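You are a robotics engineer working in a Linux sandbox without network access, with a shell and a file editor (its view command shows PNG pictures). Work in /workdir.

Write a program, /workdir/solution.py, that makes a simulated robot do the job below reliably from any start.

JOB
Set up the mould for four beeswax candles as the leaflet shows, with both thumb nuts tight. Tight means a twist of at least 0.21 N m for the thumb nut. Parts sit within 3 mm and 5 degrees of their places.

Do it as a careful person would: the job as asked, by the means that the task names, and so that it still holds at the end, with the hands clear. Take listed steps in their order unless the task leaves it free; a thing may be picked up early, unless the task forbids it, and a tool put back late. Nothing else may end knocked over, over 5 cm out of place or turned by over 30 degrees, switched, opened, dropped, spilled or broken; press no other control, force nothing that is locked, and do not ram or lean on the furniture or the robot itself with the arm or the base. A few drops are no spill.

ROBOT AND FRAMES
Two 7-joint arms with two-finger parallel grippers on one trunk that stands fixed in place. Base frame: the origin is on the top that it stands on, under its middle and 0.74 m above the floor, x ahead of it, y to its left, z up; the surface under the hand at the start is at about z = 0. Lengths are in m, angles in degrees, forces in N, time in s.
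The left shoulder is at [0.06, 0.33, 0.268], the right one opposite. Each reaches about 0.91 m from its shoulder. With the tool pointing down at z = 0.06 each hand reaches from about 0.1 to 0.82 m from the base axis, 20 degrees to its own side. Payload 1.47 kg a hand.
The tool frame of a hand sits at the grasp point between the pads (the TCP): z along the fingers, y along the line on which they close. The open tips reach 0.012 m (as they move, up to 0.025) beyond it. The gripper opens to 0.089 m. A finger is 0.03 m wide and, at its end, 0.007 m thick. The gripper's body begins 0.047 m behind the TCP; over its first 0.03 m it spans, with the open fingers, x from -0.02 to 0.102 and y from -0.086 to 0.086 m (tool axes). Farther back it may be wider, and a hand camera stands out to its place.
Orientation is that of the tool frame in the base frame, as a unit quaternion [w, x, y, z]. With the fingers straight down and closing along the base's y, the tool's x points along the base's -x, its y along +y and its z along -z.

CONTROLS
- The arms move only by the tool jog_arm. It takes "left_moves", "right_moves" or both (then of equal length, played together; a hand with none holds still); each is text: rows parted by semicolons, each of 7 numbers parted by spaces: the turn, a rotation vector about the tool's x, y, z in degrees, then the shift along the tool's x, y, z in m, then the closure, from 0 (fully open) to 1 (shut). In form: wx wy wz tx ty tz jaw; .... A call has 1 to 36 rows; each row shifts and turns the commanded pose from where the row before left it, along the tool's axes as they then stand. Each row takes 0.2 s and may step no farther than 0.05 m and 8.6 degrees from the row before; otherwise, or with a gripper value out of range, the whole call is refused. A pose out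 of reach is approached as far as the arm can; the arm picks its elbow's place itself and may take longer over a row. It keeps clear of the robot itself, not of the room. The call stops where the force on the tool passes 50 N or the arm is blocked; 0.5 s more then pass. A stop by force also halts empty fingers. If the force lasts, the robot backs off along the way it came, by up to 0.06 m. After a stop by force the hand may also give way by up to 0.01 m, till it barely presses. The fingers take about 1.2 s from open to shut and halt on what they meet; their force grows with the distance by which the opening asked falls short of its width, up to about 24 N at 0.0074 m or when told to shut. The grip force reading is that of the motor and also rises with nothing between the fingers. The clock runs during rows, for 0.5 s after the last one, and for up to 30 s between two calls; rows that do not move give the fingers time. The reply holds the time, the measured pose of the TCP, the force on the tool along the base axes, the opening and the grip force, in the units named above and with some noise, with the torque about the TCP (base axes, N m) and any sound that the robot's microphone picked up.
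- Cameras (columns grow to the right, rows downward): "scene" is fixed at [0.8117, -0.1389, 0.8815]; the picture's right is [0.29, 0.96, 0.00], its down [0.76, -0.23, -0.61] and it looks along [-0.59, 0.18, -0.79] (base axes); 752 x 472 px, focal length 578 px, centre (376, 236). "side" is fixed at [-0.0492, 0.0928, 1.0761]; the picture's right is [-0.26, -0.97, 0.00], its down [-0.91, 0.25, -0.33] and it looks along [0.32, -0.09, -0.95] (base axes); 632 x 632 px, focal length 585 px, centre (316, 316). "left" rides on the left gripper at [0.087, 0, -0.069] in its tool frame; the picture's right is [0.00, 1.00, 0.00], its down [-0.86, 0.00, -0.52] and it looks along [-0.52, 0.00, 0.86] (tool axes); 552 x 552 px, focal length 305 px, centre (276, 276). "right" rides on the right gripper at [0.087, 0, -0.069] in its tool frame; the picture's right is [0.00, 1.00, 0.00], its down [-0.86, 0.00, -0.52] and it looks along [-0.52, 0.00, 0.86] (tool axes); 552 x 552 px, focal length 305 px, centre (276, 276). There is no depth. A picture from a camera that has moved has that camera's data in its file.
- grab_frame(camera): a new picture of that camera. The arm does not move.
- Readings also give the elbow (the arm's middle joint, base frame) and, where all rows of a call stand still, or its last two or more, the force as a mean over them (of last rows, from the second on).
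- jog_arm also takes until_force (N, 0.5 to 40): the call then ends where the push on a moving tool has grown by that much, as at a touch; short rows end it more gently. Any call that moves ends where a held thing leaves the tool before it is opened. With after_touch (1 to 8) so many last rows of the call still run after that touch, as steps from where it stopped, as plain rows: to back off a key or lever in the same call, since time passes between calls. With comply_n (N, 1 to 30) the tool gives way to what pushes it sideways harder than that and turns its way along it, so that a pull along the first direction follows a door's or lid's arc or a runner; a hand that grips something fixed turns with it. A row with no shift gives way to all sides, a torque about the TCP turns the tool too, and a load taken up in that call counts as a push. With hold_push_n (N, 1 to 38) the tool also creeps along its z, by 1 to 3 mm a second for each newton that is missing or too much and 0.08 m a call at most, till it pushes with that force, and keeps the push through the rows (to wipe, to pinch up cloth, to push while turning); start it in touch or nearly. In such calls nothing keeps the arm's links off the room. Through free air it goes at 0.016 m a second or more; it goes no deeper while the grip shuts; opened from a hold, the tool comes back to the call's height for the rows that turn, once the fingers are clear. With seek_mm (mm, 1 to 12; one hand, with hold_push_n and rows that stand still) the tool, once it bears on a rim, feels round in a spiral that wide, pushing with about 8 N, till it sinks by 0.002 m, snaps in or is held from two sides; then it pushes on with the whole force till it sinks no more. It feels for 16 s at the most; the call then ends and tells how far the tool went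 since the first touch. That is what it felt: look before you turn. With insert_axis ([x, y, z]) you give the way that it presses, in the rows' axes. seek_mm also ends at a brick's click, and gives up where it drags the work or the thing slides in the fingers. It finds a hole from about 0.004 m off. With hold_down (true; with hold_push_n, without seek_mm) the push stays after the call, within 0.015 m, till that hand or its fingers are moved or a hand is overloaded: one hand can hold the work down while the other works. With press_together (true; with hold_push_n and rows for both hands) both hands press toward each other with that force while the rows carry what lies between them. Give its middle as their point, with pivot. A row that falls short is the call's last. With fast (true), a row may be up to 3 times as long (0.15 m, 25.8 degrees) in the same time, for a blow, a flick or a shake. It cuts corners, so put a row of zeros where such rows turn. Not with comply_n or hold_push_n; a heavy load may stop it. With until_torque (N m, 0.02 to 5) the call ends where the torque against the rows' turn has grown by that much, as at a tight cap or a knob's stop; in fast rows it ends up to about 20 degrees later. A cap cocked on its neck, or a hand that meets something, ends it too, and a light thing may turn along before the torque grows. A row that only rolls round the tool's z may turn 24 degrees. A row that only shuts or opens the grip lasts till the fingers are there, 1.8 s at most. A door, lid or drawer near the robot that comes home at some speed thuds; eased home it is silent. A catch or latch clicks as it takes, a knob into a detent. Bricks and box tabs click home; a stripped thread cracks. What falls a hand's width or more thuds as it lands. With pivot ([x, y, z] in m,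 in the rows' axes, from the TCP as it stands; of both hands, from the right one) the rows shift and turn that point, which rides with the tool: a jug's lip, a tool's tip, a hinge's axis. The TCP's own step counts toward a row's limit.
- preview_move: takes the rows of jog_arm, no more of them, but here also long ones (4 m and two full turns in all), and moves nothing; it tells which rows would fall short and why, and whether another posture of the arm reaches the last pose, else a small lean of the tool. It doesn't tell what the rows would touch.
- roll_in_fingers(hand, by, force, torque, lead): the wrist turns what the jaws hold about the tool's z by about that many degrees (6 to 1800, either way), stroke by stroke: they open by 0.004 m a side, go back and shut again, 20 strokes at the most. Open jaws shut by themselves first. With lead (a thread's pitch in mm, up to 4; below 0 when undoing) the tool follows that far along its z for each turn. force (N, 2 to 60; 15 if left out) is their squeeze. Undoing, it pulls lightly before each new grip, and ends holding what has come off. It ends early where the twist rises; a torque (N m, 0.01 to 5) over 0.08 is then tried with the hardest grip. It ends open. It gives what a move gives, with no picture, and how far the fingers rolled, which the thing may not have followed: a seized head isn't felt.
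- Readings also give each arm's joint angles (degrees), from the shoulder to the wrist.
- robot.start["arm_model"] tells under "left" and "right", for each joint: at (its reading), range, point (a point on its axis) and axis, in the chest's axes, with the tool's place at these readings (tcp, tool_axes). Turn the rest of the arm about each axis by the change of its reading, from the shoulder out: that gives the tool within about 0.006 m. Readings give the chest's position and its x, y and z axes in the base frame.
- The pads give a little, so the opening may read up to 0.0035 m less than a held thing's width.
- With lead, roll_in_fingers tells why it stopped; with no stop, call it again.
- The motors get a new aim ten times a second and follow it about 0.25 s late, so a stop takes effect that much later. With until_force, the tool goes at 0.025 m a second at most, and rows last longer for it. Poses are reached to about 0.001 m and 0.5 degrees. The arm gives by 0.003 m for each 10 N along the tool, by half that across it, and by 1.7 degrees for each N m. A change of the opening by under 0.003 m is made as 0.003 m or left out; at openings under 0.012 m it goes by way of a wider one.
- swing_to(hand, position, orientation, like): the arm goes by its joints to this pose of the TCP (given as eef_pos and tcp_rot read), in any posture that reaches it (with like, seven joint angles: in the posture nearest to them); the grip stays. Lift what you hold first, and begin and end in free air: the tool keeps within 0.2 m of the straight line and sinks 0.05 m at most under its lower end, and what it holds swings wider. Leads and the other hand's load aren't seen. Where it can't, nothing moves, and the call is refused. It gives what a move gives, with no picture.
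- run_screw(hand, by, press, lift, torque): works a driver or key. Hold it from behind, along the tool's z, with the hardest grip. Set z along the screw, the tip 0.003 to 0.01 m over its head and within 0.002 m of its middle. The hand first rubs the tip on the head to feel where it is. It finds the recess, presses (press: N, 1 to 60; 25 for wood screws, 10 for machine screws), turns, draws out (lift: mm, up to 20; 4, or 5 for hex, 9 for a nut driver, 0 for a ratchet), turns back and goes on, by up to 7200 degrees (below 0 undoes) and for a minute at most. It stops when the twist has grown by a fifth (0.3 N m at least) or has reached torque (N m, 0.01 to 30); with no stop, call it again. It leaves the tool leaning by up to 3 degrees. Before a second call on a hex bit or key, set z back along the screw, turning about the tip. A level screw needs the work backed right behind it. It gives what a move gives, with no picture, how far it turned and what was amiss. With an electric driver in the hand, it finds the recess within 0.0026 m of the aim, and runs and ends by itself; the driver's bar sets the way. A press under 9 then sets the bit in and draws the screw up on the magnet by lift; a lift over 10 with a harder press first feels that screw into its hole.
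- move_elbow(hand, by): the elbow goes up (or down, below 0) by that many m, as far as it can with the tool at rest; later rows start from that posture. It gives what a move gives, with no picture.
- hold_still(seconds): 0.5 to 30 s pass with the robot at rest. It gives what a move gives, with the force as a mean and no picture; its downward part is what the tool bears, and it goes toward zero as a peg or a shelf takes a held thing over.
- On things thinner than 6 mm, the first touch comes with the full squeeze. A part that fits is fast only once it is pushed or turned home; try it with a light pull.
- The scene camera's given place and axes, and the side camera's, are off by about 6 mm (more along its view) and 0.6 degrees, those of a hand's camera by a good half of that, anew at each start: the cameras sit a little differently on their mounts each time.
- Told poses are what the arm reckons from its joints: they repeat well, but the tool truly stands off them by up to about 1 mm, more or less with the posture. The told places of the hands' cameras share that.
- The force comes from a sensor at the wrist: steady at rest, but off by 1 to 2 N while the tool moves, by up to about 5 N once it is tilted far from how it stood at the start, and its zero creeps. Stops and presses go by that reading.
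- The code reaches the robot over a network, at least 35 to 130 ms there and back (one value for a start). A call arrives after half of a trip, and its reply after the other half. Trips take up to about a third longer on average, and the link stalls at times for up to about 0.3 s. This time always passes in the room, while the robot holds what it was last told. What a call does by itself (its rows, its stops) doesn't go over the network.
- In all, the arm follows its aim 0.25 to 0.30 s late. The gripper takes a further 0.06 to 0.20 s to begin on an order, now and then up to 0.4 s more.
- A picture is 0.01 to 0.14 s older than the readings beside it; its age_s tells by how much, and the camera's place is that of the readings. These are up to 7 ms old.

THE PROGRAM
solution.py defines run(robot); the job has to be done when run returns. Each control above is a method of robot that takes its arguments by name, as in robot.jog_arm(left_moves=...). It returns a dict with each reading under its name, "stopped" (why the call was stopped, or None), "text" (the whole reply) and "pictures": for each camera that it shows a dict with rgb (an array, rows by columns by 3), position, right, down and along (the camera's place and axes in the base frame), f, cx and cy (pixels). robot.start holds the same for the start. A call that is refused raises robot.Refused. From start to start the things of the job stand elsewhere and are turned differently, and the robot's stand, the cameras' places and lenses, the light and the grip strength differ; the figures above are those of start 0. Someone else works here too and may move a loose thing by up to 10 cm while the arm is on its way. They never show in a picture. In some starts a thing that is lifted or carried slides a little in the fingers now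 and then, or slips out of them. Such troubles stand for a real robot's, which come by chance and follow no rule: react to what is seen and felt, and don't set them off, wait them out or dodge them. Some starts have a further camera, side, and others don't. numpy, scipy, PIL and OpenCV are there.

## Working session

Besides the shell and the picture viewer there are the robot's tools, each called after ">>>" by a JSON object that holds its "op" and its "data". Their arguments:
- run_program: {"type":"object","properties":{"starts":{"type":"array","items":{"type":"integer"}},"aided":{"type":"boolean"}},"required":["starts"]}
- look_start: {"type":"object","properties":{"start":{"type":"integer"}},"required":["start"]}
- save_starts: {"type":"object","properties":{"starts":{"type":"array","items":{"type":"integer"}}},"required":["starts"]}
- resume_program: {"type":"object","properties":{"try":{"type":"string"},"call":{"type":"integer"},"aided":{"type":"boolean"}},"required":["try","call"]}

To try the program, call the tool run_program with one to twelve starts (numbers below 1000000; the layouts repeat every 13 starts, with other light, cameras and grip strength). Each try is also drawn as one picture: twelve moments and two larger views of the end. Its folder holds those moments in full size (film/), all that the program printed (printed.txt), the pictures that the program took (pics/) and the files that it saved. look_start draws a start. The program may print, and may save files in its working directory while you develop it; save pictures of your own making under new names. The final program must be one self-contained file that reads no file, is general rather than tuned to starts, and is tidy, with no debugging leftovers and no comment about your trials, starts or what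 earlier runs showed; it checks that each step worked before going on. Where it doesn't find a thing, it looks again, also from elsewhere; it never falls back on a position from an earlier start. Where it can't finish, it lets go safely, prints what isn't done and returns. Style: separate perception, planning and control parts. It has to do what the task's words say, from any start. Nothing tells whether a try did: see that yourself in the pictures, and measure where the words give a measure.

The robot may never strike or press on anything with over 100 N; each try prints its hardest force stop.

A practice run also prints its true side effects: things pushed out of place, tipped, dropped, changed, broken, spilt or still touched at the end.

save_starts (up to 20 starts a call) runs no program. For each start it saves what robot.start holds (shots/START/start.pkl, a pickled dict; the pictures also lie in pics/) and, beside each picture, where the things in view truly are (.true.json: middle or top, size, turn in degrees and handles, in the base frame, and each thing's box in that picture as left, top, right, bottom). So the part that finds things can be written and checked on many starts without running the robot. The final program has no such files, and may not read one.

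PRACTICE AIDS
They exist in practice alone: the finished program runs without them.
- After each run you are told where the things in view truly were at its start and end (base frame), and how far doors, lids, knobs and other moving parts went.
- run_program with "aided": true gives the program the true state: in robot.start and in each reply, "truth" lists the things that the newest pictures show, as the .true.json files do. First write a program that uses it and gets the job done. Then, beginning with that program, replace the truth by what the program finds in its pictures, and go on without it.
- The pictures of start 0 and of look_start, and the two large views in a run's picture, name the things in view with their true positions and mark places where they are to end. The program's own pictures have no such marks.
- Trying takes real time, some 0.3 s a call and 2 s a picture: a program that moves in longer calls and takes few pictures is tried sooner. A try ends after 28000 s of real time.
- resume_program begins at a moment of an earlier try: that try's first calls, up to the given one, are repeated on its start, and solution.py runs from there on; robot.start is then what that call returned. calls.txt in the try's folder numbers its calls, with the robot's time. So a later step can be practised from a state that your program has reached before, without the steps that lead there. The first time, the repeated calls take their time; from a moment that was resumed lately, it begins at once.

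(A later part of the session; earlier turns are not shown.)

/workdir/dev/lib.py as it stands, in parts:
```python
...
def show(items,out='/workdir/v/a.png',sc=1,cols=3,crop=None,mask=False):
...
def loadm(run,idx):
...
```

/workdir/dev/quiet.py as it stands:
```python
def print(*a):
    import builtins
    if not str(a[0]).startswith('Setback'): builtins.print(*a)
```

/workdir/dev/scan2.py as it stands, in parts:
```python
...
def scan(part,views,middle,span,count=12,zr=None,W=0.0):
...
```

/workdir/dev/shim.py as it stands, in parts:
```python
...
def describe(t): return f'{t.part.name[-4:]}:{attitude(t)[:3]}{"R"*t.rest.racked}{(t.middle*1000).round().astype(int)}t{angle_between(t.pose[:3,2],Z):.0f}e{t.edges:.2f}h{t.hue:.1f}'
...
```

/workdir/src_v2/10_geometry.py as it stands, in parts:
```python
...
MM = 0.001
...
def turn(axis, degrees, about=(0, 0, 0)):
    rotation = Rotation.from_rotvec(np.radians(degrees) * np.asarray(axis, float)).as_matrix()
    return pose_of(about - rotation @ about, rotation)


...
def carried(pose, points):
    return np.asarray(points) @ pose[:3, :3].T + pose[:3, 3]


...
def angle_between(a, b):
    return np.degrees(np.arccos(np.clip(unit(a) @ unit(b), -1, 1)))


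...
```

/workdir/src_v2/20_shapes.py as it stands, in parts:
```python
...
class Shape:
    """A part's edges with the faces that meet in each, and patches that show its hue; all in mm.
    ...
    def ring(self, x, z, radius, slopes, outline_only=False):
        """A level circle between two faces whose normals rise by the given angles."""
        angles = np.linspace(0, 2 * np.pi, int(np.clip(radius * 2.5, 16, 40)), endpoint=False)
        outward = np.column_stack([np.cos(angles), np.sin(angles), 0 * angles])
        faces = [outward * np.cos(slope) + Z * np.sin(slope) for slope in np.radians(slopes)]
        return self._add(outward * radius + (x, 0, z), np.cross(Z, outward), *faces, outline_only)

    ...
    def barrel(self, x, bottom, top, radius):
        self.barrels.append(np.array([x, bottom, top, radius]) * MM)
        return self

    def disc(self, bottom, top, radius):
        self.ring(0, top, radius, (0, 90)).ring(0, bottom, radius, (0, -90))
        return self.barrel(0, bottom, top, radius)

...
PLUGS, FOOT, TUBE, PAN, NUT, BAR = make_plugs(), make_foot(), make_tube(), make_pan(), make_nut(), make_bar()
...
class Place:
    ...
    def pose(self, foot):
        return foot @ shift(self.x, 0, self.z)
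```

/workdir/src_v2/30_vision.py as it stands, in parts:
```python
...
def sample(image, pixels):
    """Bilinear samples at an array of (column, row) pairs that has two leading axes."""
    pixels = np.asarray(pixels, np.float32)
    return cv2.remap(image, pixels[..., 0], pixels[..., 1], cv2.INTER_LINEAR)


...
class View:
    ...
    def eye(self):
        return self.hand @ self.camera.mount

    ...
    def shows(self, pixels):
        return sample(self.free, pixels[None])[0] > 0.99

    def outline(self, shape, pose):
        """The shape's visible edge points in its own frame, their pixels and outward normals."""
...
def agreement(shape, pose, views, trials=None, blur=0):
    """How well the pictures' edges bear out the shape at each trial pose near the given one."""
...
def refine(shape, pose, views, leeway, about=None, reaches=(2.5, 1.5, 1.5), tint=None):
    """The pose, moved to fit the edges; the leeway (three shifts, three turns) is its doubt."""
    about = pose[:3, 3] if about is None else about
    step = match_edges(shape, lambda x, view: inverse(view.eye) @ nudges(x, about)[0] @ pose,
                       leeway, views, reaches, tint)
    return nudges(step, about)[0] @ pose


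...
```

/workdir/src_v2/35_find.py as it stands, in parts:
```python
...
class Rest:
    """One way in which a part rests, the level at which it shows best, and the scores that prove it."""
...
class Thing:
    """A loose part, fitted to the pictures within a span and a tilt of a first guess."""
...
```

```bash
cd /workdir && grep -H -E " closer +nut" runs/0{29,3,4}*/trace.txt | cut -c1-150 | awk -F: '{print}' | grep -v 039_start23 | head -40; grep -H -E " closer +nut" runs/039_start23/trace.txt | head -2 | cut -c1-150; (python3 dev/scan2.py tube)
```

```text
runs/029_start1/trace.txt:t317 p55 closer  nut:upr[235  94 112]t11e0.28h0.0  nut:upr[241 102 114]t4e0.46h0.0  nut:lyi[266  62 121]t81e-0.02h0.0
runs/029_start1/trace.txt:t400 p67 closer  nut:upr[ 281 -290    6]t4e0.66h0.3  nut:upr[ 282 -290    8]t2e0.66h0.3
runs/033_start1/trace.txt:t311 p5 closer  nut:uprR[221 221  15]t0e0.81h0.9  nut:fli[221 221  15]t179e0.90h0.8
runs/033_start1/trace.txt:t460 p27 closer  nut:lyi[251 144 130]t84e0.39h0.2  nut:upr[235 148 120]t15e0.44h0.7  nut:lyi[248 136 138]t96e0.17h0.3
runs/033_start1/trace.txt:t520 p36 closer  nut:upr[ 281 -290    7]t1e0.65h0.3  nut:upr[ 280 -290    9]t11e0.68h0.3
runs/033_start1/trace.txt:t595 p49 closer  nut:lyi[196 101  33]t71e0.10h0.0  nut:upr[201 124  35]t12e0.15h0.0  nut:lyi[201  92  34]t105e0.11h0.0
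runs/033_start1/trace.txt:t656 p58 closer  nut:upr[ 289 -191    8]t7e0.69h0.2  nut:upr[ 290 -191    8]t1e0.74h0.2
runs/033_start1/trace.txt:t672 p61 closer  nut:upr[244 134 130]t21e0.13h0.2  nut:upr[235 145 113]t3e0.49h0.8  nut:lyi[250 140 133]t81e0.18h0.3
runs/033_start1/trace.txt:t732 p70 closer  nut:upr[ 280 -290    9]t10e0.65h0.3  nut:upr[ 281 -291    8]t1e0.66h0.3
runs/033_start1/trace.txt:t747 p73 closer  nut:fli[ 293 -402   21]t159e0.24h0.8  nut:fli[ 294 -400   23]t161e0.24h0.7
runs/033_start1/trace.txt:t786 p79 closer  nut:fli[ 323 -532   31]t155e0.28h0.3  nut:lyi[ 338 -523   40]t94e0.34h0.4  nut:upr[ 325 -529   22]t21e0.36h
runs/033_start1/trace.txt:t800 p82 closer  nut:upr[ 284 -572   12]t12e0.35h0.8  nut:upr[ 265 -556   28]t7e0.26h0.9  nut:fli[ 257 -565    6]t163e0.17h0
runs/033_start1/trace.txt:t999 p110 closer  nut:upr[ 290 -405    9]t24e0.22h0.7  nut:fli[ 293 -401   21]t160e0.24h0.8
runs/033_start1/trace.txt:t1013 p113 closer  nut:upr[ 281 -291    8]t4e0.68h0.3  nut:upr[ 280 -290    9]t11e0.68h0.3  nut:lyi[ 300 -287   15]t97e0.18h
runs/033_start1/trace.txt:t1028 p116 closer  nut:uprR[ 293 -402   15]t0e0.20h0.7  nut:upr[ 294 -401   22]t22e0.26h0.7
runs/033_start1/trace.txt:t1043 p119 closer  nut:upr[ 374 -437   19]t20e0.16h0.1  nut:fli[ 361 -443   27]t170e0.32h0.2
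runs/033_start1/trace.txt:t1189 p139 closer  nut:upr[ 289 -191    7]t6e0.68h0.2  nut:upr[ 290 -191    8]t3e0.73h0.2
runs/033_start1/trace.txt:t1251 p148 closer  nut:upr[ 281 -290    6]t2e0.69h0.3  nut:upr[ 281 -290    6]t2e0.70h0.3
runs/033_start1/trace.txt:t1289 p154 closer  nut:fli[ 356 -440   23]t153e0.26h0.4  nut:fli[ 356 -442   27]t161e0.23h0.4  nut:lyi[ 369 -441   11]t79e0.
runs/033_start1/trace.txt:t1452 p177 closer  nut:upr[ 280 -290    8]t13e0.66h0.3  nut:upr[ 280 -290    8]t13e0.66h0.3
runs/033_start1/trace.txt:t1591 p197 closer  nut:upr[227 144 107]t16e0.43h0.7  nut:upr[234 146 119]t6e0.75h1.0
runs/033_start1/trace.txt:t1610 p200 closer  nut:upr[ 289 -189    9]t11e0.54h0.2  nut:upr[ 290 -191    8]t4e0.73h0.2  nut:lyi[ 293 -183   31]t80e0.16h
runs/033_start1/trace.txt:t1670 p209 closer  nut:fli[ 293 -412   -5]t165e0.15h0.8  nut:fli[ 293 -401   21]t160e0.25h0.7
runs/033_start1/trace.txt:t1684 p212 closer  nut:upr[ 280 -291    8]t10e0.66h0.3  nut:upr[ 280 -291    8]t8e0.66h0.3
runs/033_start1/trace.txt:t1699 p215 closer  nut:uprR[ 293 -404   15]t0e0.19h0.8  nut:fli[ 294 -401   23]t162e0.26h0.8
runs/033_start1/trace.txt:t1714 p218 closer  nut:upr[ 374 -439   18]t25e0.22h0.0  nut:fli[ 355 -444   20]t164e0.26h0.3
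runs/033_start1/trace.txt:t1750 p224 closer  nut:upr[ 323 -532   19]t21e0.33h0.3  nut:lyi[ 338 -523   39]t94e0.28h0.4  nut:upr[ 325 -531   24]t11e0.33
runs/033_start1/trace.txt:t1794 p232 closer  nut:lyi[237 138 143]t82e0.27h0.6  nut:upr[238 145 129]t4e0.46h0.9
runs/033_start1/trace.txt:t1920 p250 closer  nut:upr[ 281 -290    6]t5e0.69h0.3  nut:upr[ 281 -290    5]t5e0.69h0.3  nut:lyi[ 298 -288   17]t103e0.12h
runs/033_start1/trace.txt:t1935 p253 closer  nut:upr[ 373 -437   21]t23e0.20h0.1  nut:fli[ 356 -444   20]t166e0.27h0.4
runs/034_start1/trace.txt:t311 p5 closer  nut:fli[221 221  15]t178e0.90h0.8  nut:fli[221 221  15]t179e0.90h0.8
runs/034_start1/trace.txt:t384 p13 closer  nut:fli[364  25  18]t167e0.36h0.8  nut:fli[368  23  17]t157e0.34h0.7
runs/034_start1/trace.txt:t443 p22 closer  nut:fli[360  24  19]t175e0.38h0.7  nut:lyi[349  25  32]t89e0.23h0.5
runs/034_start1/trace.txt:t506 p31 closer  nut:upr[ 281 -290    7]t0e0.67h0.3  nut:upr[ 281 -290    7]t1e0.68h0.3
runs/034_start1/trace.txt:t620 p48 closer  nut:fli[234 145 118]t177e0.65h0.9  nut:lyi[238 163 128]t110e0.24h0.4
runs/034_start1/trace.txt:t703 p60 closer  nut:lyi[362  26  13]t90e0.69h0.9  nut:fli[361  25  19]t175e0.37h0.8
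runs/034_start1/trace.txt:t769 p68 closer  nut:upr[363  26   8]t8e1.15h0.9  nut:upr[363  25   8]t4e1.12h0.9
runs/034_start1/trace.txt:t837 p78 closer  nut:fli[358 -19   8]t173e0.95h0.9  nut:fli[358 -19   6]t176e0.90h0.9
runs/034_start1/trace.txt:t906 p88 closer  nut:lyi[353 -16  16]t97e0.41h0.9  nut:fli[358 -19  17]t158e0.38h0.7
runs/034_start1/trace.txt:t921 p91 closer  nut:lyi[ 372 -169   35]t75e0.27h0.4  nut:fli[ 378 -153   27]t172e0.18h0.2
039_start17 32 tube:upr [ 0.35  -0.036  0.04 ] n29115 9.1s 
    #2 s0.28 tube:upr[350 -36  40]t0e0.96h0.8 
    #0 s0.38 tube:upr[345 -36  40]t7e0.95h0.8
039_start17 42 tube:lyi [0.36  0.164 0.02 ] n25859 8.4s 
    #3 s0.22 tube:lyi[362 149  23]t90e0.65h1.0 
    #1 s0.23 tube:lyi[362 149  23]t90e0.65h1.0
039_start17 57 tube:lyi [ 0.298 -0.033  0.02 ] n41434 12.4s 
    #1 s0.28 tube:lyi[299 -33  18]t89e0.85h1.0 
    #0 s0.28 tube:lyi[299 -33  18]t91e0.85h1.0
039_start23 27 tube:lyi [ 0.32  -0.214  0.027] n20774 6.7s 
    #0 s0.29 tube:lyi[ 320 -214   27]t90e0.99h1.0 
    #1 s0.29 tube:lyi[ 320 -214   27]t90e0.99h1.0
040_start26 22 tube:upr [ 0.295 -0.198  0.047] n27597 8.9s 
    #0 s0.36 tube:upr[ 295 -198   48]t0e0.93h0.8 
    #1 s0.25 tube:upr[ 294 -196   48]t4e0.85h0.7
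040_start26 37 tube:upr [ 0.287 -0.295  0.048] n25103 7.8s 
    #0 s0.33 tube:upr[ 287 -296   48]t0e0.97h0.8 
    #1 s0.29 tube:upr[ 287 -302   47]t8e0.75h0.8
040_start28 27 tube:uprR [ 0.208 -0.18   0.048] n27337 8.9s 
    #0 s0.23 tube:lyi[ 341 -180   48]t49e1.00h0.8 
    #11 s0.16 tube:lyi[225 -89  29]t71e0.66h0.4
040_start28 115 tube:uprR [ 0.209 -0.28   0.048] n35350 10.7s 
    #5 s0.21 tube:lyi[ 341 -179   49]t49e0.95h0.8 
    #0 s0.26 tube:lyi[220 -90  18]t81e0.63h0.5
040_start28 203 tube:lyi [ 0.294 -0.367  0.02 ] n33624 10.1s 
    #0 s0.33 tube:lyi[ 295 -367   20]t90e1.19h1.0 
    #1 s0.33 tube:lyi[ 295 -367   20]t90e1.19h1.0
040_start28 455 tube:lyi [ 0.314 -0.611  0.038] n36704 11.0s 
    #7 s0.16 tube:lyi[293 120  37]t53e0.59h0.8 
    #8 s0.15 tube:lyi[ 322 -160   41]t98e0.46h0.4
040_start28 698 tube:lyi [ 0.318 -0.612  0.034] n13768 4.5s 
    #1 s0.16 tube:lyi[ 118 -333   62]t64e0.42h1.0 
    #9 s0.14 tube:lyi[ 123 -358   57]t103e0.35h1.0
040_start28 803 pan:uprR [0.348 0.337 0.024] n14174 4.7s 
    #6 s0.14 tube:lyi[ 115 -347   40]t70e0.35h1.0 
    #2 s0.14 tube:lyi[ 119 -263   41]t92e0.34h0.9
040_start29 22 tube:uprR [ 0.3   -0.281  0.048] n28153 8.7s 
    #9 s0.19 tube:lyi[ 258 -226   15]t90e0.67h1.0 
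    #10 s0.19 tube:lyi[ 258 -226   15]t90e0.67h1.0
040_start29 105 tube:lyi [ 0.283 -0.237  0.028] n18160 6.0s 
    #1 s0.33 tube:lyi[ 283 -237   28]t90e0.99h1.0 
    #0 s0.33 tube:lyi[ 283 -237   28]t90e0.99h1.0
040_start29 130 tube:upr [ 0.223 -0.18   0.048] n34222 9.4s 
    #0 s0.40 tube:upr[ 223 -180   47]t0e0.90h0.7 
    #1 s0.31 tube:upr[ 227 -186   47]t10e0.70h0.5
```

```bash
cd /workdir && grep -H -E " closer +nut" runs/0{35,36,37,38,39,40}*/trace.txt | cut -c1-110 | head -24; cat > dev/t1.py <<'E'
exec(open('/workdir/dev/scan2.py').read())
R=Rest(NUT,np.eye(4),0,(0,30),edges=0.68,hue=0.4)
COLLAR=Shape('collar').ring(0,0,7,(0,-90)).barrel(0,0,4,7).ring(0,0,4.1,(-90,-90))
def ev(p,vs):
    return [agreement(NUT,p,vs)]
def coll(p,vs):
    out=[]
    for v in vs:
        pts,px,n=v.outline(NUT,p); k=(pts[:,2]<0.0039)&v.shows(px)
        f=sample(v.field,px[None])[0]; s=f[:,0]*(n[:,0]**2-n[:,1]**2)+2*f[:,1]*n[:,0]*n[:,1]; out+=list(s[k])
    return f'{np.mean(out) if out else 0:.2f}/{len(out)}'
for run,k,at,what in [('034_start1',2,(221,221),'F far'),('034_start1',5,(221,221),'F'),('034_start1',60,(362,26),'L'),('034_start1',68,(363,26),'U'),('034_start1',75,(358,-19),'F far'),('034_start1',78,(358,-19),'F'),('034_start1',88,(353,-16),'L?'),('039_start23',67,(149,186),'?'),('039_start22',47,(213,270),'U far'),('039_start22',50,(213,270),'U'),('040_start24',62,(289,73),'U far'),('040_start24',65,(289,73),'U'),('040_start26',85,(271,291),'U'),('040_start29',168,(312,258),'U'),('040_start29',183,(256,389),'U')]:
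    vs=loadm(run,range(k-2,k+1)); res=scan(NUT,vs,np.array(at)/1000,0.03,count=6,W=0.5)
    th=sorted([Thing(R,p,vs,0.004,15) for s,p in res],key=lambda t:-t.edges); t=th[0]
    o=Thing(R,t.pose@turn(Y,180,np.array([0,0,0.009])),vs,0.002,8)
    print(run,k,what,describe(t),coll(t.pose,vs),'|',describe(o),coll(o.pose,vs))
E
python3 dev/t1.py
```

```text
runs/039_start22/trace.txt:t312 p50 closer  nut:upr[213 270  15]t1e1.16h1.0  nut:upr[213 270  15]t3e1.16h1.0
runs/040_start24/trace.txt:t400 p65 closer  nut:upr[289  73   7]t5e1.20h0.9  nut:upr[289  73   7]t4e1.20h0.9
runs/040_start26/trace.txt:t531 p85 closer  nut:upr[271 291  32]t1e1.11h1.0  nut:upr[271 291  32]t1e1.10h1.0
runs/040_start28/trace.txt:t5731 p1053 closer  nut:lyi[196 364  18]t86e0.21h0.1  nut:lyi[188 353   8]t101e0.03
runs/040_start28/trace.txt:t5773 p1059 closer  nut:upr[242 313  15]t1e1.12h1.0  nut:upr[242 313  15]t1e1.11h1.
runs/040_start29/trace.txt:t1029 p168 closer  nut:upr[312 258  15]t1e1.14h1.0  nut:upr[312 258  15]t0e1.14h1.0
runs/040_start29/trace.txt:t1127 p182 closer  nut:upr[256 389  15]t0e1.14h0.9  nut:upr[256 389  15]t1e1.14h0.9
034_start1 2 F far  nut:upr[221 222  13]t7e1.11h0.8 0.00/0 |  nut:fli[221 221  16]t177e0.93h0.8 0.70/111
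034_start1 5 F  nut:upr[221 220  12]t9e0.91h0.8 0.00/0 |  nut:fli[221 221  15]t179e0.90h0.8 0.74/111
034_start1 60 L  nut:lyi[362  22  13]t89e0.55h0.8 0.17/56 |  nut:lyi[362  26  13]t90e0.69h0.8 0.34/57
034_start1 68 U  nut:upr[363  26   8]t7e1.15h0.9 0.00/0 |  nut:fli[363  25   9]t177e0.81h1.0 0.50/111
034_start1 75 F far  nut:upr[357 -18   5]t11e1.06h0.9 0.00/0 |  nut:fli[358 -18   7]t177e0.86h0.9 0.64/111
034_start1 78 F  nut:upr[358 -18   5]t13e1.08h0.9 0.00/0 |  nut:fli[358 -19   7]t174e0.91h0.9 0.68/111
034_start1 88 L?  nut:upr[357 -21   9]t10e0.43h0.7 0.00/0 |  nut:fli[357 -20  15]t163e0.40h0.7 0.14/111
039_start23 67 ?  nut:upr[149 186   3]t5e0.97h0.9 0.00/0 |  nut:fli[149 186   6]t178e0.91h0.9 0.66/111
039_start22 47 U far  nut:upr[213 270  16]t1e1.14h0.9 0.00/0 |  nut:fli[213 270  19]t176e0.85h0.9 0.53/111
039_start22 50 U  nut:upr[213 270  15]t4e1.15h1.0 0.00/0 |  nut:fli[213 270  19]t177e0.79h1.0 0.33/111
040_start24 62 U far  nut:upr[290  72   8]t12e1.16h1.0 0.00/0 |  nut:fli[289  72  11]t177e0.86h1.0 0.47/111
040_start24 65 U  nut:upr[289  72   7]t5e1.14h0.9 0.00/0 |  nut:fli[289  73   9]t176e0.85h0.9 0.48/111
040_start26 85 U  nut:upr[271 291  33]t5e1.08h1.0 0.00/0 |  nut:fli[271 291  36]t178e0.74h1.0 0.29/111
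040_start29 168 U  nut:upr[312 258  15]t2e1.14h1.0 0.00/0 |  nut:fli[312 258  18]t178e0.80h1.0 0.43/111
040_start29 183 U  nut:upr[256 389  15]t4e1.12h1.0 0.00/0 |  nut:fli[256 389  19]t179e0.73h1.0 0.21/111
```

```bash
cd /workdir && cat > dev/t1.py <<'E'
exec(open('/workdir/dev/scan2.py').read())
R=Rest(NUT,np.eye(4),0,(0,30),edges=0.68,hue=0.4)
DISC=Shape('disc',NUT.hue,NUT.patches/MM).disc(4,14,13.4)
def coll(p,vs):
    out=[]
    for v in vs:
        pts,px,n=v.outline(NUT,p); k=(pts[:,2]<0.0039)&(np.hypot(*pts[:,:2].T)>0.006)&v.shows(px)
        f=sample(v.field,px[None])[0]; s=f[:,0]*(n[:,0]**2-n[:,1]**2)+2*f[:,1]*n[:,0]*n[:,1]; out+=list(s[k])
    return f'{np.mean(out) if out else 0:.2f}/{len(out)}'
items=[]; F=turn(Y,180,np.array([0,0,0.009]))
for run,k,at,what in [('034_start1',2,(221,221),'F far'),('034_start1',5,(221,221),'F'),('034_start1',60,(362,26),'L'),('034_start1',68,(363,26),'U'),('034_start1',75,(358,-19),'F far'),('034_start1',78,(358,-19),'F'),('034_start1',88,(353,-16),'L?'),('039_start23',67,(149,186),'?'),('039_start22',47,(213,270),'U far'),('039_start22',50,(213,270),'U'),('040_start24',62,(289,73),'U far'),('040_start24',65,(289,73),'U'),('040_start26',85,(271,291),'U'),('040_start29',168,(312,258),'U'),('040_start29',183,(256,389),'U')]:
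    vs=loadm(run,range(k-2,k+1)); res=scan(NUT,vs,np.array(at)/1000,0.03,count=6,W=0.5)
    th=sorted([Thing(R,p,vs,0.004,15) for s,p in res],key=lambda t:-t.edges); t=th[0]
    p=refine(DISC,t.pose,vs,[0.002]*3+[5,5,0],carried(t.pose,0.009*Z))
    print(run,k,what,describe(t),(carried(p,0.009*Z)*1000).round(1),f't{angle_between(p[:3,2],Z):.0f} e{agreement(DISC,p,vs):.2f}',coll(p,vs),coll(p@F,vs))
    for v in vs: v.tag=what
    if 'far' not in what and len(items)<21: items+=[(v,[(Shape('m').ring(0,9,0.1,(90,-90)),p)]) for v in vs]
show(items,crop=60,sc=3,cols=9)
E
python3 dev/t1.py
```

```text
034_start1 2 F far  nut:upr[221 222  13]t7e1.11h0.8 [221.1 221.6  14. ] t4 e1.05 0.00/0 0.30/63
034_start1 5 F  nut:upr[221 220  12]t9e0.91h0.8 [221.  220.8  13. ] t2 e0.97 0.00/0 0.25/63
034_start1 60 L  nut:lyi[362  22  13]t89e0.55h0.8 [362.   24.3  12.8] t90 e0.75 0.09/41 0.32/41
034_start1 68 U  nut:upr[363  26   8]t7e1.15h0.9 [362.9  25.2  10.3] t9 e1.04 0.00/0 0.08/63
034_start1 75 F far  nut:upr[357 -18   5]t11e1.06h0.9 [357.9 -17.6   6.4] t8 e0.94 0.00/0 0.25/63
034_start1 78 F  nut:upr[358 -18   5]t13e1.08h0.9 [358.1 -18.4   6. ] t12 e1.01 0.00/0 0.34/63
034_start1 88 L?  nut:upr[357 -21   9]t10e0.43h0.7 [357.  -20.6  10.6] t10 e0.56 0.00/0 0.03/63
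039_start23 67 ?  nut:upr[149 186   3]t5e0.97h0.9 [148.8 185.8   4.3] t4 e1.04 0.00/0 0.31/63
039_start22 47 U far  nut:upr[213 270  16]t1e1.14h0.9 [213.3 269.5  18. ] t2 e1.05 0.00/0 0.05/63
039_start22 50 U  nut:upr[213 270  15]t4e1.15h1.0 [213.3 269.6  17.1] t2 e1.06 0.00/0 0.05/63
040_start24 62 U far  nut:upr[290  72   8]t12e1.16h1.0 [288.9  72.5  10.4] t8 e1.14 0.00/0 0.07/63
040_start24 65 U  nut:upr[289  72   7]t5e1.14h0.9 [288.8  72.6   9.1] t3 e1.09 0.00/0 0.04/63
040_start26 85 U  nut:upr[271 291  33]t5e1.08h1.0 [271.1 290.9  34.6] t3 e1.03 0.00/0 0.06/63
040_start29 168 U  nut:upr[312 258  15]t2e1.14h1.0 [312.  258.2  16.7] t1 e1.06 0.00/0 0.02/63
040_start29 183 U  nut:upr[256 389  15]t4e1.12h1.0 [255.9 388.7  17.1] t2 e1.02 0.00/0 0.11/63
```

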